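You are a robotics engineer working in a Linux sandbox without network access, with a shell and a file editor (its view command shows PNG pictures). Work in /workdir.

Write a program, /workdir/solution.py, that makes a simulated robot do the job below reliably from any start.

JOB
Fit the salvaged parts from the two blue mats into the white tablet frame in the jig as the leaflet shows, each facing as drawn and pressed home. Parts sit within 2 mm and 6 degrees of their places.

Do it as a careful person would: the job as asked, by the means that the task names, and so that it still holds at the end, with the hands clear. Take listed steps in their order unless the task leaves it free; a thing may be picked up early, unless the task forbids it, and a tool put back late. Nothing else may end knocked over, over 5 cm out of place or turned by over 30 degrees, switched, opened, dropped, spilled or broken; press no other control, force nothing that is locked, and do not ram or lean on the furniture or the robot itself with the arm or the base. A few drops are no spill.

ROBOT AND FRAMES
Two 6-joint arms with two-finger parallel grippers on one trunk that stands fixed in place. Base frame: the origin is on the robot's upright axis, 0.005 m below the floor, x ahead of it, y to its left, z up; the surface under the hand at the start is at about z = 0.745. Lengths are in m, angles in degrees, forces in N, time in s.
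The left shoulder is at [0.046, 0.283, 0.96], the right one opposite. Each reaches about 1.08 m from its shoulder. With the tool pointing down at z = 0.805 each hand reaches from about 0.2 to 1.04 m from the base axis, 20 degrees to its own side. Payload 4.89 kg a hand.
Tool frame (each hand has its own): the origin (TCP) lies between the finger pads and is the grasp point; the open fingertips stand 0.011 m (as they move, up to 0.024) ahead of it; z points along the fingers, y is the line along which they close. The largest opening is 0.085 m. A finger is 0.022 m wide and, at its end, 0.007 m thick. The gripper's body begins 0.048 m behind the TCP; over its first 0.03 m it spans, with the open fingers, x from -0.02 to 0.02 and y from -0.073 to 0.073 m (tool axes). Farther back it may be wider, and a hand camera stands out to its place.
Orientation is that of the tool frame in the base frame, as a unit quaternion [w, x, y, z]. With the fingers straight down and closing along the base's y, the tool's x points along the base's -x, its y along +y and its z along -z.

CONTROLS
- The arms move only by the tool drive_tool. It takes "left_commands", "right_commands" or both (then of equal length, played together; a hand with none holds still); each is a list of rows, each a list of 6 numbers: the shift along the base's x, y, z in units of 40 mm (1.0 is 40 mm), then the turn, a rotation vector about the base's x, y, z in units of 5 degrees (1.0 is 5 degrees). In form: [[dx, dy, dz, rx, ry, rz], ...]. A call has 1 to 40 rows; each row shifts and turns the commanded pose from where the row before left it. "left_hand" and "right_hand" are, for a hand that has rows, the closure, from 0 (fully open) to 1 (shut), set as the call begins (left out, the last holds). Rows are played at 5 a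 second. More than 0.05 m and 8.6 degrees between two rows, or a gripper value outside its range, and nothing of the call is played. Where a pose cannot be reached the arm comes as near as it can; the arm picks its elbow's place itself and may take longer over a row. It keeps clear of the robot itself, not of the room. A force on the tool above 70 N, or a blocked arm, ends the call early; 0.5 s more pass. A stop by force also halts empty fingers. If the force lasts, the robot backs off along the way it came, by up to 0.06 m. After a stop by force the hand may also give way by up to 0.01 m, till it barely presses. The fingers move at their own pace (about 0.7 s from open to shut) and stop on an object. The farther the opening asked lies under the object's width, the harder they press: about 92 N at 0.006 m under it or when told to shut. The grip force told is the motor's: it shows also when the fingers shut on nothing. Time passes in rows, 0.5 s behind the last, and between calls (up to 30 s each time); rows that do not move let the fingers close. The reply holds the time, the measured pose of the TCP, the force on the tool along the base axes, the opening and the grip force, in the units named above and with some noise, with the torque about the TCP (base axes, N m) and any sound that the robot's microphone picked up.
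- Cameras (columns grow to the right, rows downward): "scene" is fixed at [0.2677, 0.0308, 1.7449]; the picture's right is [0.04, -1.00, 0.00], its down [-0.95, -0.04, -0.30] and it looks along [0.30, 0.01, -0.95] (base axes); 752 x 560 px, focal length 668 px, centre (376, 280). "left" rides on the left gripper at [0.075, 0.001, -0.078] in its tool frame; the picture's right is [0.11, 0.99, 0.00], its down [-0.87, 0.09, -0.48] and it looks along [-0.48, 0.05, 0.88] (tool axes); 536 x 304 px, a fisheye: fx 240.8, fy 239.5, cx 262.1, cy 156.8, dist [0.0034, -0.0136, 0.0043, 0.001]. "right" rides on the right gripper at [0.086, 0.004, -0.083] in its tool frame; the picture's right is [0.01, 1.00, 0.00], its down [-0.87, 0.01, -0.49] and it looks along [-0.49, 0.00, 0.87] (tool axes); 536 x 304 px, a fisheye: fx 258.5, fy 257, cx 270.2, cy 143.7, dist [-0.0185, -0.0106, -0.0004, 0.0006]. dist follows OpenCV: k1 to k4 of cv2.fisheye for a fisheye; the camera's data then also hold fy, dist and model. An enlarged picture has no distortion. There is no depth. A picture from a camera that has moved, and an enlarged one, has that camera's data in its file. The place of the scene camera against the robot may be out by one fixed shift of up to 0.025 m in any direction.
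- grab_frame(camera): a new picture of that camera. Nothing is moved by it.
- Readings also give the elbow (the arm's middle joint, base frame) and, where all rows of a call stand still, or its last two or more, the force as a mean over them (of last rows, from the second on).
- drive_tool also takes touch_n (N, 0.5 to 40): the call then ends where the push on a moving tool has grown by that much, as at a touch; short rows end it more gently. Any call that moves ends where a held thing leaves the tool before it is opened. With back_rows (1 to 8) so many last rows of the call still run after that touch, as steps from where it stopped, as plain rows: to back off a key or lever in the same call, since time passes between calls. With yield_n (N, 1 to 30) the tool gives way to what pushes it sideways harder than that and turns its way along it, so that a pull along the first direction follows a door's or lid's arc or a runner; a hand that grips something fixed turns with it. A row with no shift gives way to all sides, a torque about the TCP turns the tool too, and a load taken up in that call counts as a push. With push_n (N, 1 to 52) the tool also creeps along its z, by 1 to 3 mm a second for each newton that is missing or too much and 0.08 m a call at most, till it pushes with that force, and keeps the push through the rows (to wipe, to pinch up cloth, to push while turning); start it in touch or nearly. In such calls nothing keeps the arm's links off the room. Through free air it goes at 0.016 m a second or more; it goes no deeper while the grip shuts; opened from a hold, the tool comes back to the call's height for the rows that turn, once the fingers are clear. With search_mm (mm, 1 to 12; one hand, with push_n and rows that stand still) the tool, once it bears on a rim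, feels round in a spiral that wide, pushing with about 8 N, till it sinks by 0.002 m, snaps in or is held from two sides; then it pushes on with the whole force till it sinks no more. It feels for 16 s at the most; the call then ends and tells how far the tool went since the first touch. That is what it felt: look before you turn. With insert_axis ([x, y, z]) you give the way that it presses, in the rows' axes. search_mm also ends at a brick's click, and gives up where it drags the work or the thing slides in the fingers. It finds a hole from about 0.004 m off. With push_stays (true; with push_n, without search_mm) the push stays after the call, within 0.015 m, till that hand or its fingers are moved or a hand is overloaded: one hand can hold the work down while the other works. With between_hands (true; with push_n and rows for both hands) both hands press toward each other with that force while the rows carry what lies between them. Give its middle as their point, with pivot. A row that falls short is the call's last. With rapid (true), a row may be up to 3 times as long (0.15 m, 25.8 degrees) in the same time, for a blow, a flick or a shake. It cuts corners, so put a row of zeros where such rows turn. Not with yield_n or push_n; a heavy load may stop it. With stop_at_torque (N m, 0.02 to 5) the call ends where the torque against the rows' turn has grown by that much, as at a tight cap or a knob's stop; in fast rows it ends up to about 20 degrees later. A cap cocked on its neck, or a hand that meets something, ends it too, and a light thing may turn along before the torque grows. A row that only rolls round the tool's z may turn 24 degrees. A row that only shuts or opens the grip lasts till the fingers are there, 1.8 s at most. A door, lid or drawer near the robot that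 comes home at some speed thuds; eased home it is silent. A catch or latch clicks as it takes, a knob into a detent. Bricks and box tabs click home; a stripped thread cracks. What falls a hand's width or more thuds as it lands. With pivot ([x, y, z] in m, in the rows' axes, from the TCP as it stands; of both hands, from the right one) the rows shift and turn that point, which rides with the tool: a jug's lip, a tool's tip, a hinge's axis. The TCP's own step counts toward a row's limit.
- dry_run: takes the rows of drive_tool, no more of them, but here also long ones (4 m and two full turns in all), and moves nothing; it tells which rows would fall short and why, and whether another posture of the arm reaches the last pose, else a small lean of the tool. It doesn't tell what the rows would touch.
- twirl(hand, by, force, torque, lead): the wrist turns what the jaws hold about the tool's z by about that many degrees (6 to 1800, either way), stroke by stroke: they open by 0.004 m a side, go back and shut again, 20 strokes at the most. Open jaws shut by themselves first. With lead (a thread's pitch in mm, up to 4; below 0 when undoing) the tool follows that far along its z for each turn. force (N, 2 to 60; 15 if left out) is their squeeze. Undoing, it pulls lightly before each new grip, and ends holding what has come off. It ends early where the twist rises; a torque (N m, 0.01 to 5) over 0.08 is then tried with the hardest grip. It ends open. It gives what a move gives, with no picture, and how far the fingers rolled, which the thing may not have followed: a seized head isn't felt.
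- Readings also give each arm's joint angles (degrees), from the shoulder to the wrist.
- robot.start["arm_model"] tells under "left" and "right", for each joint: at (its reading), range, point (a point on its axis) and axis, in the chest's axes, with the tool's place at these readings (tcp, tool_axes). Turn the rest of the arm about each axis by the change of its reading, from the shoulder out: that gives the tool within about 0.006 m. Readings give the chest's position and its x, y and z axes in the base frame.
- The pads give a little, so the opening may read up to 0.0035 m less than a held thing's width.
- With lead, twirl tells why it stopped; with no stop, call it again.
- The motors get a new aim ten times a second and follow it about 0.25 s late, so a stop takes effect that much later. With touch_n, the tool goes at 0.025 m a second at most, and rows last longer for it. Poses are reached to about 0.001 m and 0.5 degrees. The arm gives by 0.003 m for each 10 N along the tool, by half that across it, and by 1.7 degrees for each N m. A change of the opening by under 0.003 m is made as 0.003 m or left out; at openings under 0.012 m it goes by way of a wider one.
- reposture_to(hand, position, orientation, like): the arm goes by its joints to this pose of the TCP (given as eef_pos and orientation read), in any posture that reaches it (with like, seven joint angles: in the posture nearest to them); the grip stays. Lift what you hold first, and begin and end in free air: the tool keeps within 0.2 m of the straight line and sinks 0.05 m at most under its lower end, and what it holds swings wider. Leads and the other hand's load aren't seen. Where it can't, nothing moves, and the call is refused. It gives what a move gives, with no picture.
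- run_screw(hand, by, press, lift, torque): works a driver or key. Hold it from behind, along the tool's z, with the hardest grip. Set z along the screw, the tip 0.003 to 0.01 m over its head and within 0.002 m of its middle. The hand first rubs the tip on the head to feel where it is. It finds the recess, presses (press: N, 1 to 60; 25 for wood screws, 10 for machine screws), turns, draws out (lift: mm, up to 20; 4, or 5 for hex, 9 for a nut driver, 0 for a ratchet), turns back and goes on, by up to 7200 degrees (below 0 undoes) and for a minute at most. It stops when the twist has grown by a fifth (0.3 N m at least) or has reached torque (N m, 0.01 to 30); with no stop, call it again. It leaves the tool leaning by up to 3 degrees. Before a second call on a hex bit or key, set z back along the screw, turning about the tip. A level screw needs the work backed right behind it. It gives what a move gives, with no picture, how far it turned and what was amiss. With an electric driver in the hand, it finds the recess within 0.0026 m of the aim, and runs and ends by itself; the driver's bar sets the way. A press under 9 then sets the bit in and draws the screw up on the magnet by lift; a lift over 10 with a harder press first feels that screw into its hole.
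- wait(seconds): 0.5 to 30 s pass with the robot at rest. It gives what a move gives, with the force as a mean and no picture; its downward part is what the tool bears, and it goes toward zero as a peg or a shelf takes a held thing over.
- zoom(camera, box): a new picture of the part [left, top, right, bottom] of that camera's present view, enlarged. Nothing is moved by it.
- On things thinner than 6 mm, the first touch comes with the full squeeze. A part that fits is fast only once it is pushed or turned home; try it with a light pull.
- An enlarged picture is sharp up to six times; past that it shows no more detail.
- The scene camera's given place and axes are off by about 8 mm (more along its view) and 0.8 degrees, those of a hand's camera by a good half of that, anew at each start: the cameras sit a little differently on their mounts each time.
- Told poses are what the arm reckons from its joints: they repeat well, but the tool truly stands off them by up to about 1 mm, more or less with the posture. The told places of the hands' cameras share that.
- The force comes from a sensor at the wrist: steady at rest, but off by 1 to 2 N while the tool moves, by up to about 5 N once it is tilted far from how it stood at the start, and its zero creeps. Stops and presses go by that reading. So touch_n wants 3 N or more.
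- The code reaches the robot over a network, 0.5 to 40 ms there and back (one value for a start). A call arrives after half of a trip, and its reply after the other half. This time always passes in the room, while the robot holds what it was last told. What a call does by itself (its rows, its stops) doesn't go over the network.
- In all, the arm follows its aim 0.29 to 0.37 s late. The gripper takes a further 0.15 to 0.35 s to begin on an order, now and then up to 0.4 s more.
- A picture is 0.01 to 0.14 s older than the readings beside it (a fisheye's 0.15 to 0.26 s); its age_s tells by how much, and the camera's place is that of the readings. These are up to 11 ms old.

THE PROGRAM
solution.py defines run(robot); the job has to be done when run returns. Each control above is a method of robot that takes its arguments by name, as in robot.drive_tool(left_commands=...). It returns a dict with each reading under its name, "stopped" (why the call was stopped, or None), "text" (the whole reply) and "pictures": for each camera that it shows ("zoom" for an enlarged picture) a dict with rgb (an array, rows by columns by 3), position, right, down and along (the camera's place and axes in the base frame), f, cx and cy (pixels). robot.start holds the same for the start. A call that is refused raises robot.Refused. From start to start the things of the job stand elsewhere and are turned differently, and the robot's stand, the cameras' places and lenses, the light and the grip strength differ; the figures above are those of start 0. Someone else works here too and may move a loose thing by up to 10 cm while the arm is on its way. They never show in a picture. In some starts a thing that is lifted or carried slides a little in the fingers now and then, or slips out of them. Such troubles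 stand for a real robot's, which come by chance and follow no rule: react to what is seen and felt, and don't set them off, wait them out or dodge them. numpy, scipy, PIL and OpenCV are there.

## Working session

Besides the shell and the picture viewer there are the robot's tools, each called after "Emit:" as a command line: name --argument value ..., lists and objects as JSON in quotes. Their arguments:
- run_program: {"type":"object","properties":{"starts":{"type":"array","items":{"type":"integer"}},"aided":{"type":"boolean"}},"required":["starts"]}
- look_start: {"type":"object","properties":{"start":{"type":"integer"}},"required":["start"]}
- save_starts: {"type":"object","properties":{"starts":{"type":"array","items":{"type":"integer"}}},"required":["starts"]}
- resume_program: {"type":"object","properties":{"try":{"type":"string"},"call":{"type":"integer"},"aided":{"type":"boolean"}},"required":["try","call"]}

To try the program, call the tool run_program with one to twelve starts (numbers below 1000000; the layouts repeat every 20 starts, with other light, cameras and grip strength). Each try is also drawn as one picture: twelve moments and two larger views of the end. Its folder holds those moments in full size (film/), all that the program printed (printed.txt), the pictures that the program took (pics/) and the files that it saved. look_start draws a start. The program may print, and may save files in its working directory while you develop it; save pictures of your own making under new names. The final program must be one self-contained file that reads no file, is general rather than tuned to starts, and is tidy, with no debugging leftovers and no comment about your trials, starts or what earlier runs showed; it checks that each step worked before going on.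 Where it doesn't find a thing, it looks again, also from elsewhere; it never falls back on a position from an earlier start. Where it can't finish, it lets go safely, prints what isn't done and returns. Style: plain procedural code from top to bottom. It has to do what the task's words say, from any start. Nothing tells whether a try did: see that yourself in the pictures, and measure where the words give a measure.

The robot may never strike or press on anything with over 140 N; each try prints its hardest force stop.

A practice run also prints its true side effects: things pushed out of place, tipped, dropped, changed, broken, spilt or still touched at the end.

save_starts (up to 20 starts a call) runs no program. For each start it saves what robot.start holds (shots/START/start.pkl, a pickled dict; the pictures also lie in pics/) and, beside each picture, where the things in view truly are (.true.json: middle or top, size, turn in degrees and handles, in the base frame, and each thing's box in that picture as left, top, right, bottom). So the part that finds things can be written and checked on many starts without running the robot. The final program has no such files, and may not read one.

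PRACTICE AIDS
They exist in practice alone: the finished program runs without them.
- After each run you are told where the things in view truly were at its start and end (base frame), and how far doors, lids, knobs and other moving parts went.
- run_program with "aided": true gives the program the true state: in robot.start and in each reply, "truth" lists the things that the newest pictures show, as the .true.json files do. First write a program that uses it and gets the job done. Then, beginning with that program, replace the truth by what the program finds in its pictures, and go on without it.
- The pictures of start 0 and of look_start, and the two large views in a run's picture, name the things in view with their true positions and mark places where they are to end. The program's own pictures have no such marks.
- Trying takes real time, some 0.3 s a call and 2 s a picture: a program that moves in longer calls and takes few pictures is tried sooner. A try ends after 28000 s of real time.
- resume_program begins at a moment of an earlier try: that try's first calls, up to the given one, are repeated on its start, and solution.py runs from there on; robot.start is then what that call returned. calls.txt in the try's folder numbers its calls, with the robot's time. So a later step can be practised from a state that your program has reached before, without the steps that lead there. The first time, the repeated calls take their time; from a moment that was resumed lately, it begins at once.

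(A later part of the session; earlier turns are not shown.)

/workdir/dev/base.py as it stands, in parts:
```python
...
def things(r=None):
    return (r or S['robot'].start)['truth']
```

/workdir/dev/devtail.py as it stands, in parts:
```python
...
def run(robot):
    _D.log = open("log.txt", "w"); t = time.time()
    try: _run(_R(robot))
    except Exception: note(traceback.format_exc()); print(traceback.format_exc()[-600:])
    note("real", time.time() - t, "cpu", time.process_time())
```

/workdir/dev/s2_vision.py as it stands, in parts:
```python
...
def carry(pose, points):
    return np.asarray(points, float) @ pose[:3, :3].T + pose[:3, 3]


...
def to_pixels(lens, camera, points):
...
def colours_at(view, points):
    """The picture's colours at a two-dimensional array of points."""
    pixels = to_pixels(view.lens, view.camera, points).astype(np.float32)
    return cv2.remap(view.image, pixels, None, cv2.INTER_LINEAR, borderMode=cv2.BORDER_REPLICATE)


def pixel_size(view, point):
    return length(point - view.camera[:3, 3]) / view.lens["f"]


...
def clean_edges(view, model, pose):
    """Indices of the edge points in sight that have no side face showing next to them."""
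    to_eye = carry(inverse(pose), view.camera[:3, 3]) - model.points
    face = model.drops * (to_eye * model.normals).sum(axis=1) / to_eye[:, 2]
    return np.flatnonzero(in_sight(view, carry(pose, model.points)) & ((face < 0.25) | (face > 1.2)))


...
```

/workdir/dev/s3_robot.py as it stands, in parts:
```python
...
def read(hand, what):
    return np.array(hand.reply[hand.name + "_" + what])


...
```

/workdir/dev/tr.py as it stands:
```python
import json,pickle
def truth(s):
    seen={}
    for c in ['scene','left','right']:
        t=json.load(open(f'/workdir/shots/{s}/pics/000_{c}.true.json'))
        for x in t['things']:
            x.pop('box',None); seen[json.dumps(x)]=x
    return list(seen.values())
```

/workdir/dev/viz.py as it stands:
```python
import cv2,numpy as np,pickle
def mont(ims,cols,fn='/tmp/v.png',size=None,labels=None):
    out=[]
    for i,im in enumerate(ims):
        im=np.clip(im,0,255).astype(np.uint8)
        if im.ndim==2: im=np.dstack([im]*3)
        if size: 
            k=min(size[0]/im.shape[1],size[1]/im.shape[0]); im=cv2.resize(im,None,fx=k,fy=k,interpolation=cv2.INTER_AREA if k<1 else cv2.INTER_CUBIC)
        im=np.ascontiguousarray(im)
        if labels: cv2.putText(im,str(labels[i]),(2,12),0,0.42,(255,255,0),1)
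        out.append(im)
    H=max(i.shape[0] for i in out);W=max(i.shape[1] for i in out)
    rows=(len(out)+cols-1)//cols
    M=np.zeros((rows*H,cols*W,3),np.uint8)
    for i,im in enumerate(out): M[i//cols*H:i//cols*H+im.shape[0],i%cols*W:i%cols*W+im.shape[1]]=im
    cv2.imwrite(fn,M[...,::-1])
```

Emit:
run_program --starts '[1,2,3,4,5,6,7,14,16,19]'

```text
start 1: the program ran to its end; ended at 58 s after 43 calls; force stops 0; side effects: none; picture: runs/010_start1/film.png
truly, at the start (base frame, m): flat tablet battery middle [0.715, 0.561, 0.757], turned -103.0 degrees; flat tablet battery middle [0.707, 0.466, 0.757], turned -79.0 degrees; black tablet speaker middle [0.521, 0.514, 0.757], turned -86.0 degrees; black tablet speaker middle [0.8, -0.007, 0.756], turned -9.0 degrees; green main board middle [0.599, 0.515, 0.757], turned 121.0 degrees; teal charging board middle [0.517, 0.569, 0.756], turned 154.0 degrees; long shield can middle [0.73, -0.017, 0.755], turned 66.0 degrees; square shield can middle [0.747, -0.068, 0.755], turned 117.0 degrees; orange flex link middle [0.662, -0.034, 0.755], turned -109.0 degrees; white headphone jack middle [0.592, -0.045, 0.757], turned 112.0 degrees; gold aerial block middle [0.75, -0.13, 0.756], turned -80.0 degrees; camera module middle [0.675, -0.119, 0.757], turned -79.0 degrees; red buzzer motor middle [0.605, -0.118, 0.756], turned -79.0 degrees; narrow blue board middle [0.817, -0.095, 0.755], turned -96.0 degrees; grey side key middle [0.517, 0.455, 0.757], turned -90.0 degrees; blue parts mat middle [0.705, -0.075, 0.749], turned -79.0 degrees
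truly, at the end (base frame, m): flat tablet battery middle [0.715, 0.561, 0.757], turned -103.0 degrees; flat tablet battery middle [0.707, 0.466, 0.757], turned -79.0 degrees; black tablet speaker middle [0.521, 0.514, 0.757], turned -86.0 degrees; black tablet speaker middle [0.8, -0.007, 0.756], turned -9.0 degrees; green main board middle [0.599, 0.515, 0.757], turned 121.0 degrees; teal charging board middle [0.517, 0.569, 0.756], turned 154.0 degrees; long shield can middle [0.73, -0.017, 0.755], turned 66.0 degrees; square shield can middle [0.747, -0.068, 0.755], turned 117.0 degrees; orange flex link middle [0.662, -0.034, 0.755], turned -109.0 degrees; white headphone jack middle [0.592, -0.045, 0.757], turned 112.0 degrees; gold aerial block middle [0.75, -0.13, 0.756], turned -80.0 degrees; camera module middle [0.675, -0.119, 0.757], turned -79.0 degrees; red buzzer motor middle [0.605, -0.118, 0.756], turned -79.0 degrees; narrow blue board middle [0.817, -0.095, 0.755], turned -96.0 degrees; grey side key middle [0.517, 0.455, 0.757], turned -90.0 degrees; blue parts mat middle [0.705, -0.075, 0.749], turned -79.0 degrees

start 2: the program ran to its end; ended at 57 s after 43 calls; force stops 0; side effects: none; picture: runs/010_start2/film.png
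truly, at the start (base frame, m): flat tablet battery middle [0.661, 0.379, 0.747], turned -53.0 degrees; flat tablet battery middle [0.677, 0.278, 0.747], turned -94.0 degrees; black tablet speaker middle [0.489, 0.359, 0.747], turned -64.0 degrees; black tablet speaker middle [0.698, -0.255, 0.748], turned -17.0 degrees; green main board middle [0.57, 0.305, 0.747], turned 100.0 degrees; teal charging board middle [0.498, 0.295, 0.746], turned 174.0 degrees; long shield can middle [0.616, -0.253, 0.746], turned -86.0 degrees; square shield can middle [0.628, -0.321, 0.746], turned -97.0 degrees; orange flex link middle [0.551, -0.276, 0.746], turned -84.0 degrees; white headphone jack middle [0.48, -0.28, 0.748], turned -108.0 degrees; gold aerial block middle [0.636, -0.378, 0.747], turned -83.0 degrees; camera module middle [0.487, -0.362, 0.748], turned -91.0 degrees; red buzzer motor middle [0.559, -0.367, 0.748], turned 97.0 degrees; narrow blue board middle [0.709, -0.35, 0.747], turned -83.0 degrees; grey side key middle [0.507, 0.237, 0.748], turned -80.0 degrees; green parts mat middle [0.615, -0.54, 0.739], turned -79.0 degrees
truly, at the end (base frame, m): flat tablet battery middle [0.661, 0.379, 0.747], turned -53.0 degrees; flat tablet battery middle [0.677, 0.278, 0.747], turned -94.0 degrees; black tablet speaker middle [0.489, 0.359, 0.747], turned -64.0 degrees; black tablet speaker middle [0.698, -0.255, 0.748], turned -17.0 degrees; green main board middle [0.57, 0.305, 0.747], turned 100.0 degrees; teal charging board middle [0.498, 0.295, 0.746], turned 174.0 degrees; long shield can middle [0.616, -0.253, 0.746], turned -86.0 degrees; square shield can middle [0.628, -0.321, 0.746], turned -97.0 degrees; orange flex link middle [0.551, -0.276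, 0.746], turned -84.0 degrees; white headphone jack middle [0.48, -0.28, 0.748], turned -108.0 degrees; gold aerial block middle [0.636, -0.378, 0.747], turned -83.0 degrees; camera module middle [0.487, -0.362, 0.748], turned -91.0 degrees; red buzzer motor middle [0.559, -0.367, 0.748], turned 97.0 degrees; narrow blue board middle [0.709, -0.35, 0.747], turned -83.0 degrees; grey side key middle [0.507, 0.237, 0.748], turned -80.0 degrees; blue charging lead middle [0.498, 0.501, 0.736]

start 3: the program ran to its end; ended at 57 s after 41 calls; force stops 0; side effects: none; picture: runs/010_start3/film.png
truly, at the start (base frame, m): flat tablet battery middle [0.548, 0.37, 0.753], turned 105.0 degrees; flat tablet battery middle [0.562, 0.274, 0.753], turned -81.0 degrees; black tablet speaker middle [0.382, 0.371, 0.754], turned -75.0 degrees; black tablet speaker middle [0.671, -0.186, 0.755], turned 12.0 degrees; green main board middle [0.459, 0.312, 0.753], turned -91.0 degrees; teal charging board middle [0.385, 0.313, 0.753], turned -163.0 degrees; long shield can middle [0.597, -0.181, 0.753], turned 90.0 degrees; square shield can middle [0.608, -0.241, 0.753], turned -93.0 degrees; orange flex link middle [0.531, -0.205, 0.754], turned -81.0 degrees; white headphone jack middle [0.465, -0.216, 0.755], turned -81.0 degrees; gold aerial block middle [0.622, -0.303, 0.754], turned 120.0 degrees; camera module middle [0.543, -0.288, 0.755], turned -74.0 degrees; red buzzer motor middle [0.481, -0.287, 0.755], turned -93.0 degrees; narrow blue board middle [0.687, -0.271, 0.754], turned -81.0 degrees; grey side key middle [0.381, 0.252, 0.754], turned -65.0 degrees; green parts mat middle [0.578, -0.487, 0.746], turned -77.0 degrees
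truly, at the end (base frame, m): flat tablet battery middle [0.548, 0.37, 0.753], turned 105.0 degrees; flat tablet battery middle [0.562, 0.274, 0.753], turned -81.0 degrees; black tablet speaker middle [0.382, 0.371, 0.754], turned -75.0 degrees; black tablet speaker middle [0.671, -0.186, 0.755], turned 12.0 degrees; green main board middle [0.459, 0.312, 0.753], turned -91.0 degrees; teal charging board middle [0.385, 0.313, 0.753], turned -163.0 degrees; long shield can middle [0.597, -0.181, 0.753], turned 90.0 degrees; square shield can middle [0.608, -0.241, 0.753], turned -93.0 degrees; orange flex link middle [0.531, -0.205, 0.754], turned -81.0 degrees; white headphone jack middle [0.465, -0.216, 0.755], turned -81.0 degrees; gold aerial block middle [0.622, -0.303, 0.754], turned 120.0 degrees; camera module middle [0.543, -0.288, 0.755], turned -74.0 degrees; red buzzer motor middle [0.481, -0.287, 0.755], turned -93.0 degrees; narrow blue board middle [0.687, -0.271, 0.754], turned -81.0 degrees; grey side key middle [0.381, 0.252, 0.754], turned -65.0 degrees; blue charging lead middle [0.431, 0.524, 0.743]

start 4: the program ran to its end; ended at 58 s after 43 calls; force stops 0; side effects: none; picture: runs/010_start4/film.png
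truly, at the start (base frame, m): flat tablet battery middle [0.616, 0.447, 0.751], turned 113.0 degrees; flat tablet battery middle [0.622, 0.341, 0.751], turned 73.0 degrees; black tablet speaker middle [0.425, 0.433, 0.751], turned 73.0 degrees; black tablet speaker middle [0.694, -0.158, 0.751], turned 1.0 degrees; green main board middle [0.51, 0.379, 0.751], turned 86.0 degrees; teal charging board middle [0.433, 0.38, 0.75], turned -1.0 degrees; long shield can middle [0.622, -0.154, 0.75], turned 84.0 degrees; square shield can middle [0.618, -0.221, 0.75], turned 103.0 degrees; orange flex link middle [0.547, -0.171, 0.75], turned 99.0 degrees; white headphone jack middle [0.477, -0.168, 0.752], turned 86.0 degrees; gold aerial block middle [0.696, -0.259, 0.751], turned -24.0 degrees; camera module middle [0.473, -0.242, 0.752], turned 76.0 degrees; red buzzer motor middle [0.55, -0.26, 0.751], turned 85.0 degrees; narrow blue board middle [0.626, -0.282, 0.75], turned -26.0 degrees; grey side key middle [0.436, 0.316, 0.751], turned 119.0 degrees; bare tablet frame middle [0.602, 0.081, 0.753], turned -87.0 degrees
truly, at the end (base frame, m): flat tablet battery middle [0.616, 0.447, 0.751], turned 113.0 degrees; flat tablet battery middle [0.622, 0.341, 0.751], turned 73.0 degrees; black tablet speaker middle [0.425, 0.433, 0.751], turned 73.0 degrees; black tablet speaker middle [0.694, -0.158, 0.751], turned 1.0 degrees; green main board middle [0.51, 0.379, 0.751], turned 86.0 degrees; teal charging board middle [0.433, 0.38, 0.75], turned -1.0 degrees; long shield can middle [0.622, -0.154, 0.75], turned 84.0 degrees; square shield can middle [0.618, -0.221, 0.75], turned 103.0 degrees; orange flex link middle [0.547, -0.171, 0.75], turned 99.0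 degrees; white headphone jack middle [0.477, -0.168, 0.752], turned 86.0 degrees; gold aerial block middle [0.696, -0.259, 0.751], turned -24.0 degrees; camera module middle [0.473, -0.242, 0.752], turned 76.0 degrees; red buzzer motor middle [0.55, -0.26, 0.751], turned 85.0 degrees; narrow blue board middle [0.626, -0.282, 0.75], turned -26.0 degrees; grey side key middle [0.436, 0.316, 0.751], turned 119.0 degrees; blue charging lead middle [0.461, 0.553, 0.74]

start 5: the program ran to its end; ended at 25 s after 18 calls; force stops 0; side effects: none; picture: runs/010_start5/film.png
truly, at the start (base frame, m): flat tablet battery middle [0.566, 0.415, 0.756], turned 76.0 degrees; flat tablet battery middle [0.579, 0.322, 0.756], turned -78.0 degrees; black tablet speaker middle [0.392, 0.405, 0.756], turned -53.0 degrees; black tablet speaker middle [0.599, -0.192, 0.756], turned 10.0 degrees; green main board middle [0.47, 0.352, 0.756], turned 92.0 degrees; teal charging board middle [0.394, 0.357, 0.755], turned 15.0 degrees; long shield can middle [0.526, -0.19, 0.754], turned -76.0 degrees; square shield can middle [0.533, -0.246, 0.754], turned -112.0 degrees; orange flex link middle [0.46, -0.202, 0.754], turned -110.0 degrees; white headphone jack middle [0.4, -0.215, 0.756], turned -83.0 degrees; gold aerial block middle [0.542, -0.306, 0.755], turned -83.0 degrees; camera module middle [0.472, -0.292, 0.756], turned -83.0 degrees; red buzzer motor middle [0.408, -0.285, 0.756], turned -83.0 degrees; narrow blue board middle [0.607, -0.281, 0.755], turned -83.0 degrees; grey side key middle [0.399, 0.294, 0.757], turned -86.0 degrees; green parts mat middle [0.511, -0.483, 0.747], turned -64.0 degrees
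truly, at the end (base frame, m): flat tablet battery middle [0.566, 0.415, 0.756], turned 76.0 degrees; flat tablet battery middle [0.579, 0.322, 0.756], turned -78.0 degrees; black tablet speaker middle [0.392, 0.405, 0.756], turned -53.0 degrees; black tablet speaker middle [0.599, -0.192, 0.756], turned 10.0 degrees; green main board middle [0.47, 0.352, 0.756], turned 92.0 degrees; teal charging board middle [0.394, 0.357, 0.755], turned 15.0 degrees; long shield can middle [0.526, -0.19, 0.754], turned -76.0 degrees; square shield can middle [0.533, -0.246, 0.754], turned -112.0 degrees; orange flex link middle [0.46, -0.202, 0.754], turned -110.0 degrees; white headphone jack middle [0.4, -0.215, 0.756], turned -83.0 degrees; gold aerial block middle [0.542, -0.306, 0.755], turned -83.0 degrees; camera module middle [0.472, -0.292, 0.756], turned -83.0 degrees; red buzzer motor middle [0.408, -0.285, 0.756], turned -83.0 degrees; narrow blue board middle [0.607, -0.281, 0.755], turned -83.0 degrees; grey side key middle [0.399, 0.294, 0.757], turned -86.0 degrees; bare tablet frame middle [0.558, 0.044, 0.757], turned -89.0 degrees
Traceback (most recent call last):
  File "solution.py", line 605, in run
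    try: _run(_R(robot))
         ~~~~^^^^^^^^^^^
  File "solution.py", line 546, in run
    scale = calibrate(left, frame, scale)
  File "solution.py", line 519, in calibrate
    raise RuntimeError("the %s camera does not see the frame well" % hand.name)
RuntimeError: the left camera does not see the frame well

start 6: the program ran to its end; ended at 57 s after 41 calls; force stops 0; side effects: none; picture: runs/010_start6/film.png
truly, at the start (base frame, m): flat tablet battery middle [0.711, 0.331, 0.752], turned 78.0 degrees; flat tablet battery middle [0.712, 0.235, 0.752], turned 108.0 degrees; black tablet speaker middle [0.519, 0.329, 0.752], turned -96.0 degrees; black tablet speaker middle [0.52, 0.277, 0.752], turned -90.0 degrees; green main board middle [0.604, 0.272, 0.752], turned 92.0 degrees; teal charging board middle [0.677, -0.213, 0.751], turned 90.0 degrees; long shield can middle [0.61, -0.207, 0.75], turned -64.0 degrees; square shield can middle [0.618, -0.27, 0.75], turned 67.0 degrees; orange flex link middle [0.546, -0.225, 0.75], turned -84.0 degrees; white headphone jack middle [0.477, -0.226, 0.752], turned 92.0 degrees; gold aerial block middle [0.614, -0.323, 0.751], turned 109.0 degrees; camera module middle [0.549, -0.306, 0.752], turned -86.0 degrees; red buzzer motor middle [0.484, -0.293, 0.752], turned -105.0 degrees; narrow blue board middle [0.684, -0.301, 0.751], turned -59.0 degrees; grey side key middle [0.52, 0.213, 0.752], turned -88.0 degrees; blue parts mat middle [0.581, -0.266, 0.744], turned -86.0 degrees
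truly, at the end (base frame, m): flat tablet battery middle [0.711, 0.331, 0.752], turned 78.0 degrees; flat tablet battery middle [0.712, 0.235, 0.752], turned 108.0 degrees; black tablet speaker middle [0.519, 0.329, 0.752], turned -96.0 degrees; black tablet speaker middle [0.52, 0.277, 0.752], turned -90.0 degrees; green main board middle [0.604, 0.272, 0.752], turned 92.0 degrees; teal charging board middle [0.677, -0.213, 0.751], turned 90.0 degrees; long shield can middle [0.61, -0.207, 0.75], turned -64.0 degrees; square shield can middle [0.618, -0.27, 0.75], turned 67.0 degrees; orange flex link middle [0.546, -0.225, 0.75], turned -84.0 degrees; white headphone jack middle [0.477, -0.226, 0.752], turned 92.0 degrees; gold aerial block middle [0.614, -0.323, 0.751], turned 109.0 degrees; camera module middle [0.549, -0.306, 0.752], turned -86.0 degrees; red buzzer motor middle [0.484, -0.293, 0.752], turned -105.0 degrees; narrow blue board middle [0.684, -0.301, 0.751], turned -59.0 degrees; grey side key middle [0.52, 0.213, 0.752], turned -88.0 degrees; blue charging lead middle [0.511, 0.561, 0.74]

start 7: the program ran to its end; ended at 59 s after 43 calls; force stops 0; side effects: none; picture: runs/010_start7/film.png
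truly, at the start (base frame, m): flat tablet battery middle [0.654, -0.104, 0.744], turned 129.0 degrees; flat tablet battery middle [0.684, -0.21, 0.744], turned 122.0 degrees; black tablet speaker middle [0.634, 0.431, 0.746], turned -27.0 degrees; black tablet speaker middle [0.504, -0.205, 0.745], turned -51.0 degrees; green main board middle [0.576, -0.194, 0.744], turned -69.0 degrees; teal charging board middle [0.479, -0.153, 0.744], turned -165.0 degrees; long shield can middle [0.558, 0.431, 0.744], turned 88.0 degrees; square shield can middle [0.561, 0.374, 0.744], turned -86.0 degrees; orange flex link middle [0.486, 0.423, 0.744], turned -88.0 degrees; white headphone jack middle [0.418, 0.422, 0.746], turned -102.0 degrees; gold aerial block middle [0.636, 0.335, 0.745], turned 151.0 degrees; camera module middle [0.49, 0.333, 0.746], turned 78.0 degrees; red buzzer motor middle [0.427, 0.346, 0.746], turned -87.0 degrees; narrow blue board middle [0.564, 0.308, 0.745], turned -159.0 degrees; grey side key middle [0.519, -0.271, 0.745], turned 106.0 degrees; bare tablet frame middle [0.612, 0.115, 0.75], turned -69.0 degrees
truly, at the end (base frame, m): flat tablet battery middle [0.654, -0.104, 0.744], turned 129.0 degrees; flat tablet battery middle [0.684, -0.21, 0.744], turned 122.0 degrees; black tablet speaker middle [0.634, 0.431, 0.746], turned -27.0 degrees; black tablet speaker middle [0.504, -0.205, 0.745], turned -51.0 degrees; green main board middle [0.576, -0.194, 0.744], turned -69.0 degrees; teal charging board middle [0.479, -0.153, 0.744], turned -165.0 degrees; long shield can middle [0.558, 0.431, 0.744], turned 88.0 degrees; square shield can middle [0.561, 0.374, 0.744], turned -86.0 degrees; orange flex link middle [0.486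, 0.423, 0.744], turned -88.0 degrees; white headphone jack middle [0.418, 0.422, 0.746], turned -102.0 degrees; gold aerial block middle [0.636, 0.335, 0.745], turned 151.0 degrees; camera module middle [0.49, 0.333, 0.746], turned 78.0 degrees; red buzzer motor middle [0.427, 0.346, 0.746], turned -87.0 degrees; narrow blue board middle [0.564, 0.308, 0.745], turned -159.0 degrees; grey side key middle [0.519, -0.271, 0.745], turned 106.0 degrees; blue charging lead middle [0.465, 0.602, 0.735]

start 14: the program ran to its end; ended at 58 s after 43 calls; force stops 0; side effects: none; picture: runs/010_start14/film.png
truly, at the start (base frame, m): flat tablet battery middle [0.772, 0.464, 0.758], turned -120.0 degrees; flat tablet battery middle [0.758, 0.35, 0.758], turned 62.0 degrees; black tablet speaker middle [0.582, 0.504, 0.758], turned 101.0 degrees; black tablet speaker middle [0.571, 0.439, 0.758], turned 108.0 degrees; green main board middle [0.657, 0.423, 0.758], turned -83.0 degrees; teal charging board middle [0.819, -0.172, 0.757], turned 83.0 degrees; long shield can middle [0.743, -0.174, 0.756], turned 112.0 degrees; square shield can middle [0.742, -0.234, 0.756], turned 107.0 degrees; orange flex link middle [0.676, -0.187, 0.756], turned -84.0 degrees; white headphone jack middle [0.604, -0.186, 0.758], turned 93.0 degrees; gold aerial block middle [0.751, -0.294, 0.757], turned -86.0 degrees; camera module middle [0.676, -0.277, 0.758], turned -99.0 degrees; red buzzer motor middle [0.612, -0.264, 0.758], turned 82.0 degrees; narrow blue board middle [0.824, -0.271, 0.757], turned 90.0 degrees; grey side key middle [0.558, 0.371, 0.758], turned -99.0 degrees; blue parts mat middle [0.681, 0.418, 0.75], turned -99.0 degrees
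truly, at the end (base frame, m): flat tablet battery middle [0.772, 0.464, 0.758], turned -120.0 degrees; flat tablet battery middle [0.758, 0.35, 0.758], turned 62.0 degrees; black tablet speaker middle [0.582, 0.504, 0.758], turned 101.0 degrees; black tablet speaker middle [0.571, 0.439, 0.758], turned 108.0 degrees; green main board middle [0.657, 0.423, 0.758], turned -83.0 degrees; teal charging board middle [0.819, -0.172, 0.757], turned 83.0 degrees; long shield can middle [0.743, -0.174, 0.756], turned 112.0 degrees; square shield can middle [0.742, -0.234, 0.756], turned 107.0 degrees; orange flex link middle [0.676, -0.187, 0.756], turned -84.0 degrees; white headphone jack middle [0.604, -0.186, 0.758], turned 93.0 degrees; gold aerial block middle [0.751, -0.294, 0.757], turned -86.0 degrees; camera module middle [0.676, -0.277, 0.758], turned -99.0 degrees; red buzzer motor middle [0.612, -0.264, 0.758], turned 82.0 degrees; narrow blue board middle [0.824, -0.271, 0.757], turned 90.0 degrees; grey side key middle [0.558, 0.371, 0.758], turned -99.0 degrees; blue parts mat middle [0.71, -0.232, 0.75], turned -86.0 degrees

start 16: the program ran to its end; ended at 56 s after 43 calls; force stops 0; side effects: none; picture: runs/010_start16/film.png
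truly, at the start (base frame, m): flat tablet battery middle [0.547, -0.377, 0.758], turned 72.0 degrees; flat tablet battery middle [0.53, -0.484, 0.758], turned 102.0 degrees; black tablet speaker middle [0.375, -0.329, 0.759], turned -82.0 degrees; black tablet speaker middle [0.364, -0.396, 0.759], turned -106.0 degrees; green main board middle [0.437, -0.408, 0.758], turned -104.0 degrees; teal charging board middle [0.574, 0.278, 0.758], turned -67.0 degrees; long shield can middle [0.512, 0.262, 0.757], turned -58.0 degrees; square shield can middle [0.538, 0.202, 0.757], turned 135.0 degrees; orange flex link middle [0.464, 0.213, 0.757], turned -44.0 degrees; white headphone jack middle [0.406, 0.187, 0.759], turned -61.0 degrees; gold aerial block middle [0.575, 0.152, 0.758], turned -34.0 degrees; camera module middle [0.504, 0.138, 0.759], turned -82.0 degrees; red buzzer motor middle [0.441, 0.123, 0.759], turned -61.0 degrees; narrow blue board middle [0.62, 0.199, 0.758], turned -61.0 degrees; grey side key middle [0.354, -0.455, 0.759], turned -127.0 degrees; blue parts mat middle [0.463, -0.416, 0.751], turned -103.0 degrees
truly, at the end (base frame, m): flat tablet battery middle [0.547, -0.377, 0.758], turned 72.0 degrees; flat tablet battery middle [0.53, -0.484, 0.758], turned 102.0 degrees; black tablet speaker middle [0.375, -0.329, 0.759], turned -82.0 degrees; black tablet speaker middle [0.364, -0.396, 0.759], turned -106.0 degrees; green main board middle [0.437, -0.408, 0.758], turned -104.0 degrees; teal charging board middle [0.574, 0.278, 0.758], turned -67.0 degrees; long shield can middle [0.512, 0.262, 0.757], turned -58.0 degrees; square shield can middle [0.538, 0.202, 0.757], turned 135.0 degrees; orange flex link middle [0.464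, 0.213, 0.757], turned -44.0 degrees; white headphone jack middle [0.406, 0.187, 0.759], turned -61.0 degrees; gold aerial block middle [0.575, 0.152, 0.758], turned -34.0 degrees; camera module middle [0.504, 0.138, 0.759], turned -82.0 degrees; red buzzer motor middle [0.441, 0.123, 0.759], turned -61.0 degrees; narrow blue board middle [0.62, 0.199, 0.758], turned -61.0 degrees; grey side key middle [0.354, -0.455, 0.759], turned -127.0 degrees; yellow charging lead middle [0.494, 0.556, 0.748]

start 19: the program ran to its end; ended at 60 s after 41 calls; force stops 0; side effects: none; picture: runs/010_start19/film.png
truly, at the start (base frame, m): flat tablet battery middle [0.529, -0.323, 0.753], turned 75.0 degrees; flat tablet battery middle [0.548, -0.22, 0.753], turned 88.0 degrees; black tablet speaker middle [0.716, -0.358, 0.754], turned 89.0 degrees; black tablet speaker middle [0.736, -0.298, 0.754], turned -90.0 degrees; green main board middle [0.651, -0.285, 0.753], turned 65.0 degrees; teal charging board middle [0.551, 0.247, 0.753], turned -109.0 degrees; long shield can middle [0.619, 0.229, 0.752], turned -92.0 degrees; square shield can middle [0.627, 0.298, 0.752], turned -80.0 degrees; orange flex link middle [0.684, 0.24, 0.752], turned 86.0 degrees; white headphone jack middle [0.742, 0.235, 0.754], turned 80.0 degrees; gold aerial block middle [0.623, 0.352, 0.753], turned -83.0 degrees; camera module middle [0.69, 0.327, 0.754], turned 86.0 degrees; red buzzer motor middle [0.75, 0.308, 0.754], turned 86.0 degrees; narrow blue board middle [0.559, 0.345, 0.753], turned 71.0 degrees; grey side key middle [0.74, -0.24, 0.754], turned 81.0 degrees; blue parts mat middle [0.621, -0.281, 0.746], turned 81.0 degrees
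truly, at the end (base frame, m): flat tablet battery middle [0.529, -0.323, 0.753], turned 75.0 degrees; flat tablet battery middle [0.548, -0.22, 0.753], turned 88.0 degrees; black tablet speaker middle [0.716, -0.358, 0.754], turned 89.0 degrees; black tablet speaker middle [0.736, -0.298, 0.754], turned -90.0 degrees; green main board middle [0.651, -0.285, 0.753], turned 65.0 degrees; teal charging board middle [0.551, 0.247, 0.753], turned -109.0 degrees; long shield can middle [0.619, 0.229, 0.752], turned -92.0 degrees; square shield can middle [0.627, 0.298, 0.752], turned -80.0 degrees; orange flex link middle [0.684, 0.24, 0.752], turned 86.0 degrees; white headphone jack middle [0.742, 0.235, 0.754], turned 80.0 degrees; gold aerial block middle [0.623, 0.352, 0.753], turned -83.0 degrees; camera module middle [0.69, 0.327, 0.754], turned 86.0 degrees; red buzzer motor middle [0.75, 0.308, 0.754], turned 86.0 degrees; narrow blue board middle [0.559, 0.345, 0.753], turned 71.0 degrees; grey side key middle [0.74, -0.24, 0.754], turned 81.0 degrees; blue charging lead middle [0.571, 0.491, 0.743]
```

```bash
cd /workdir/runs; for d in 010*; do echo $d; grep -E 'calib|scale|real|Error|reach' $d/log.txt | sed -E 's/\[[^]]*\]//' | cut -c1-170; done
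```

```text
010_start1
18 28 calibrate left 6  0.070 <699.87 178.76 755.66 | -83.00 0.01 -0.01> [0.89 0.95 1.05] [203.71 238.74 188.27 212.44 181.61 215.53]
29 44    . r 6 {'right_hand': 0.0}  [ 0.  -0.8 -0.8] w 85.1 g 0 right hand out of reach, approached as far as the arm can: row 2 (row 2: joint 3 at its end (1 is at the s
31 45    . r 5 {'right_hand': 0.0}  [ 0.1 -0.8 -0.1] w 85.1 g 0 right hand out of reach, approached as far as the arm can: row 2 (row 2: joint 3 at its end (1 is at the s
38 55 calibrate right 6  0.133 <698.98 178.59 761.38 | -83.16 0.08 0.06> [0.96 1.   1.09] [235.02 212.3  201.03 200.5  198.05 217.45]
39 58    . r 14   [ 0.3 -0.4 -1.1] w 85.1 g 0 right hand out of reach, approached as far as the arm can: row 11 (row 11: joint 3 at its end (1 is at the shoulder); short 
43 58 scale 972.170 974.220
43 58 real 55.778 cpu 7.242
010_start14
18 27 calibrate left 6  0.065 <696.58 61.37 759.79 | -54.96 -0.81 0.14> [1.21 1.2  1.11] [175.75 184.79 169.01 157.91 152.75 175.52]
29 43    . r 6 {'right_hand': 0.0}  [ 0.  -0.6  1.1] w 85.2 g 0 right hand out of reach, approached as far as the arm can: row 4 (row 4: joint 3 at its end (1 is at the s
38 54 calibrate right 6  0.078 <697.15 61.28 762.54 | -55.07 -0.90 0.28> [1.46 1.54 1.53] [182.61 150.84 148.09 167.31 161.64 192.91]
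43 58 scale 1056.662 1056.568
43 58 real 55.460 cpu 7.154
010_start16
18 26 calibrate left 6  0.081 <548.16 -110.54 758.21 | -94.03 -0.02 0.15> [1.12 1.14 1.16] [155.14 163.88 156.15 146.34 131.38 166.94]
38 52 calibrate right 6  0.060 <548.35 -110.43 758.65 | -94.00 -0.07 -0.01> [1.13 1.18 1.21] [181.28 195.27 153.08 175.76 176.83 161.68]
43 56 scale 975.314 976.892
43 56 real 52.018 cpu 7.360
010_start19
18 28 calibrate left 6  0.079 <613.47 -35.82 756.01 | -70.76 -0.35 -1.23> [1.01 1.07 1.13] [154.91 138.48 154.54 146.12 124.04 160.89]
36 56 calibrate right 6  0.075 <613.82 -35.67 756.92 | -71.02 -0.41 -1.14> [1.23 1.29 1.39] [202.02 176.49 155.89 169.97 182.03 175.86]
41 60 scale 1024.054 1022.249
41 60 real 54.460 cpu 7.090
010_start2
18 26 calibrate left 6  0.078 <594.45 -2.38 752.48 | -75.44 -0.10 0.11> [1.23 1.26 1.26] [185.57 187.41 168.48 173.76 153.35 171.01]
38 53 calibrate right 6  0.081 <593.35 -2.01 751.24 | -75.46 -0.02 -0.11> [1.27 1.29 1.27] [214.69 182.06 174.56 200.93 178.24 182.33]
43 57 scale 1027.222 1028.524
43 57 real 54.963 cpu 7.331
010_start3
18 26 calibrate left 6  0.064 <587.84 6.88 755.21 | -84.75 -0.00 0.14> [1.05 1.17 1.27] [180.91 184.14 171.43 159.24 124.86 172.86]
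38 53 calibrate right 6  0.070 <588.39 6.54 753.91 | -84.79 -0.06 -0.13> [1.14 1.2  1.3 ] [188.7  171.62 146.33 173.1  176.87 171.04]
41 57 scale 987.816 988.923
41 57 real 52.595 cpu 7.286
010_start4
18 26 calibrate left 5  0.061 <602.32 81.84 752.11 | -86.59 0.10 0.02> [1.41 1.41 1.38] [209.78 219.44 188.23 185.03 198.36]
38 54 calibrate right 6  0.069 <601.79 82.10 750.93 | -86.75 0.01 -0.08> [1.17 1.19 1.18] [222.47 220.32 148.4  218.49 200.5  211.39]
43 58 scale 979.375 980.277
43 58 real 54.477 cpu 7.235
010_start5
    scale = calibrate(left, frame, scale)
  File "solution.py", line 519, in calibrate
    raise RuntimeError("the %s camera does not see the frame well" % hand.name)
RuntimeError: the left camera does not see the frame well
18 25 real 27.649 cpu 5.945
010_start6
18 26 calibrate left 6  0.063 <652.48 25.55 751.60 | -89.28 -0.05 -0.13> [0.99 1.08 1.09] [192.34 195.99 175.88 184.26 168.65 180.15]
38 54 calibrate right 6  0.077 <652.57 25.45 751.50 | -89.27 -0.13 -0.11> [1.12 1.24 1.29] [186.22 175.87 156.5  181.11 183.71 183.45]
41 57 scale 990.319 988.167
41 57 real 54.454 cpu 7.342
010_start7
18 29 calibrate left 6  0.106 <611.02 117.18 748.30 | -68.53 0.22 0.39> [1.22 1.17 1.21] [187.47 166.97 173.42 182.37 159.05 189.82]
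38 56 calibrate right 6  0.104 <611.84 115.98 749.29 | -68.69 0.30 0.21> [1.26 1.24 1.29] [187.12 178.33 156.13 183.42 173.25 200.71]
43 59 scale 1018.629 1016.166
43 59 real 60.453 cpu 7.470
```

```bash
cd /workdir/dev; grep spot ../runs/010_start5/log.txt; python3 -c "
from viz import *
import glob
fs=sorted(glob.glob('../runs/010_start5/pics/*.png'))[3:]
mont([cv2.imread(f)[...,::-1] for f in fs],4,'/tmp/v.png',(400,300),[f[-12:] for f in fs])
"
```

```text
6 4 spot <552.34 48.76 774.49 | -89.37 0.23 -0.02> 0.930
```

View /tmp/v.png

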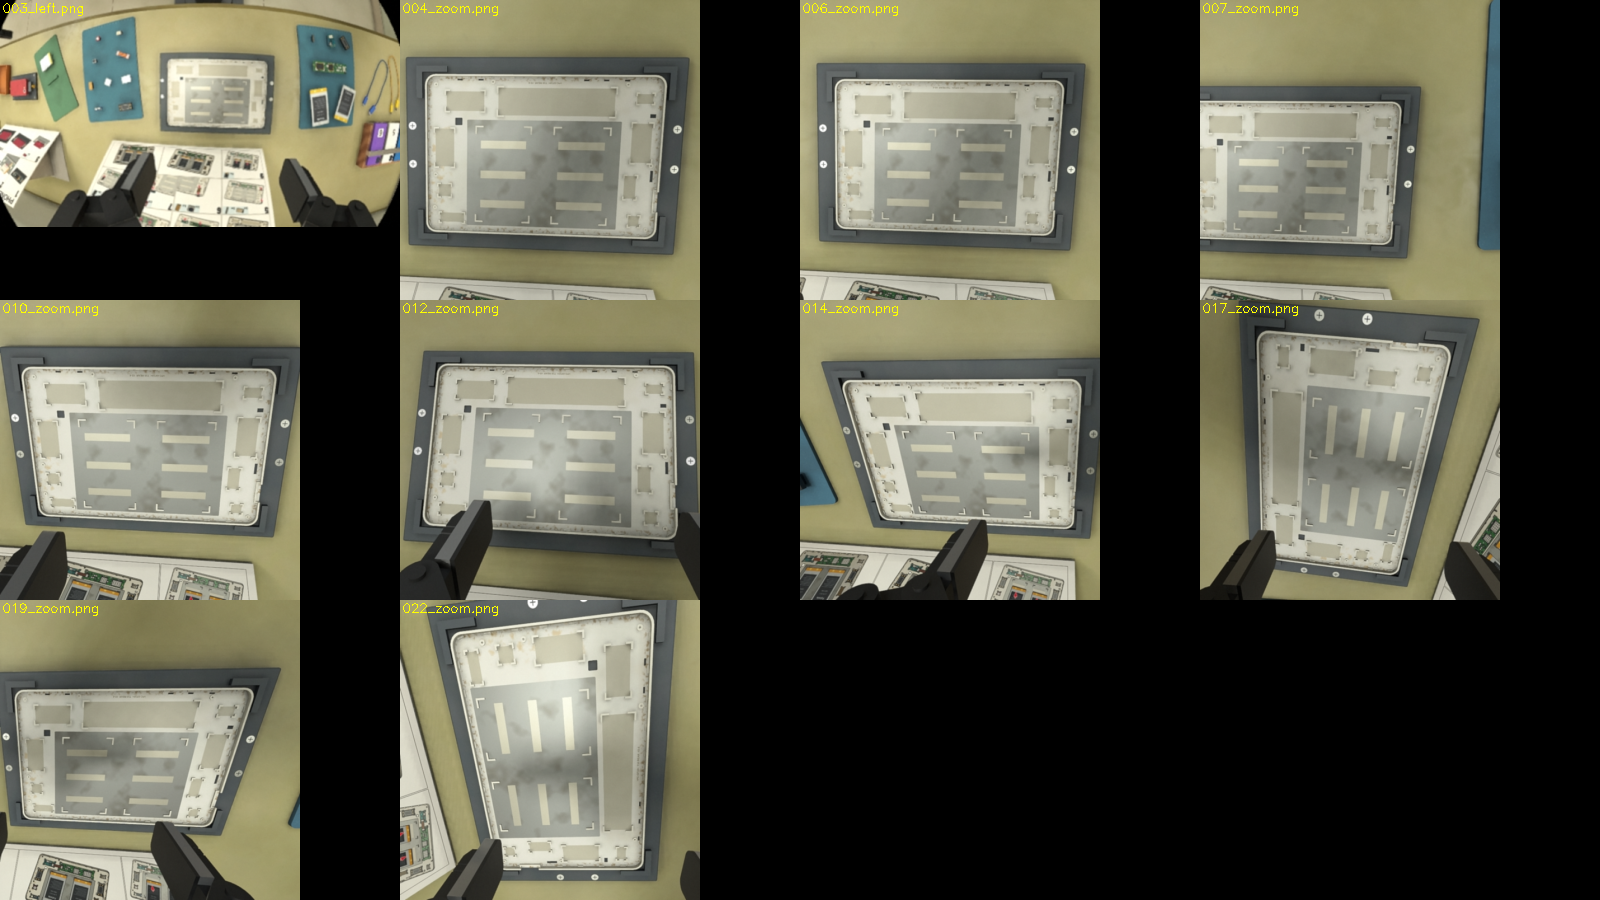

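```bash
cd /workdir/dev; cat > off.py <<'EOF'
import os,glob,pickle,time,sys
exec(open('/workdir/dev/s1_models.py').read()+open('/workdir/dev/s2_vision.py').read()+open('/workdir/dev/s3_robot.py').read()+''.join(open(f).read() for f in sorted(glob.glob('/workdir/dev/s[4-9]_*.py')))+'\ndef run(r):pass\n'+open('/workdir/dev/devtail.py').read())
from viz import mont
from tr import truth
NM=['battery','battery','speaker','speaker','main board','charging board','long shield can','square shield can','flex link','headphone jack','aerial block','camera module','buzzer motor','narrow board','side key']
def fat(v):
    if isinstance(v,SimpleNamespace) and hasattr(v,'gain') and hasattr(v,'lens'):
        v.lens['rgb']=cv2.imdecode(v.lens['rgb'],1);v.image=cv2.GaussianBlur((v.lens['rgb']*v.gain).astype(np.float32),(0,0),0.6)
    if isinstance(v,list): return [fat(x) for x in v]
    return v
def load(f): return SimpleNamespace(**{k:fat(v) for k,v in pickle.load(open(sorted(glob.glob(f))[-1],'rb')).items()})
def ortho(view,pose,hx,hy,res,h=0):
    X,Y=np.meshgrid(np.arange(-hx,hx,res)+res/2,np.arange(hy,-hy,-res)-res/2)
    return colours_at(view,carry(pose,np.dstack([X,Y,X*0+h])))
def overlay(view,things,centre=None,half=30,size=300):
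    im=np.clip(view.image,0,255).astype(np.uint8)
    c=things[0][1][:3,3] if centre is None else centre
    p=to_pixels(view.lens,view.camera,c);r=half/pixel_size(view,c);k=size/2/r
    A=np.array([[k,0,size/2-k*p[0]],[0,k,size/2-k*p[1]]])
    im=cv2.warpAffine(im,A,(size,size),flags=cv2.INTER_CUBIC)
    for (m,pose),col in zip(things,[(255,0,0),(0,255,0),(255,255,0),(255,0,255)]*9):
        for q in to_pixels(view.lens,view.camera,carry(pose,m.points[clean_edges(view,m,pose)][::2]))@A[:,:2].T+A[:,2]:
            if 0<=q[0]<size-1 and 0<=q[1]<size-1: im[int(round(q[1])),int(round(q[0]))]=col
    return im
EOF
cat > t2.py <<'EOF'
from off import *
ims=[]
for s in (1,7,19):
    d=load(f'../runs/010_start{s}/k*survey.pkl');ims+=[v.image for v in d.views];print([v.image.shape for v in d.views],[pixel_size(v,m.mean(0)) for v,m in zip(d.views,d.mats)])
mont(ims,3,size=(600,700))
EOF
python3 t2.py
```

```text
[(997, 821, 3), (1002, 821, 3)] [np.float64(0.30994248255221496), np.float64(0.3112551715137161)]
[(991, 854, 3), (998, 925, 3)] [np.float64(0.31311902972453104), np.float64(0.3261258909118966)]
[(892, 537, 3), (1001, 888, 3)] [np.float64(0.3424424334536525), np.float64(0.3478263587348723)]
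```

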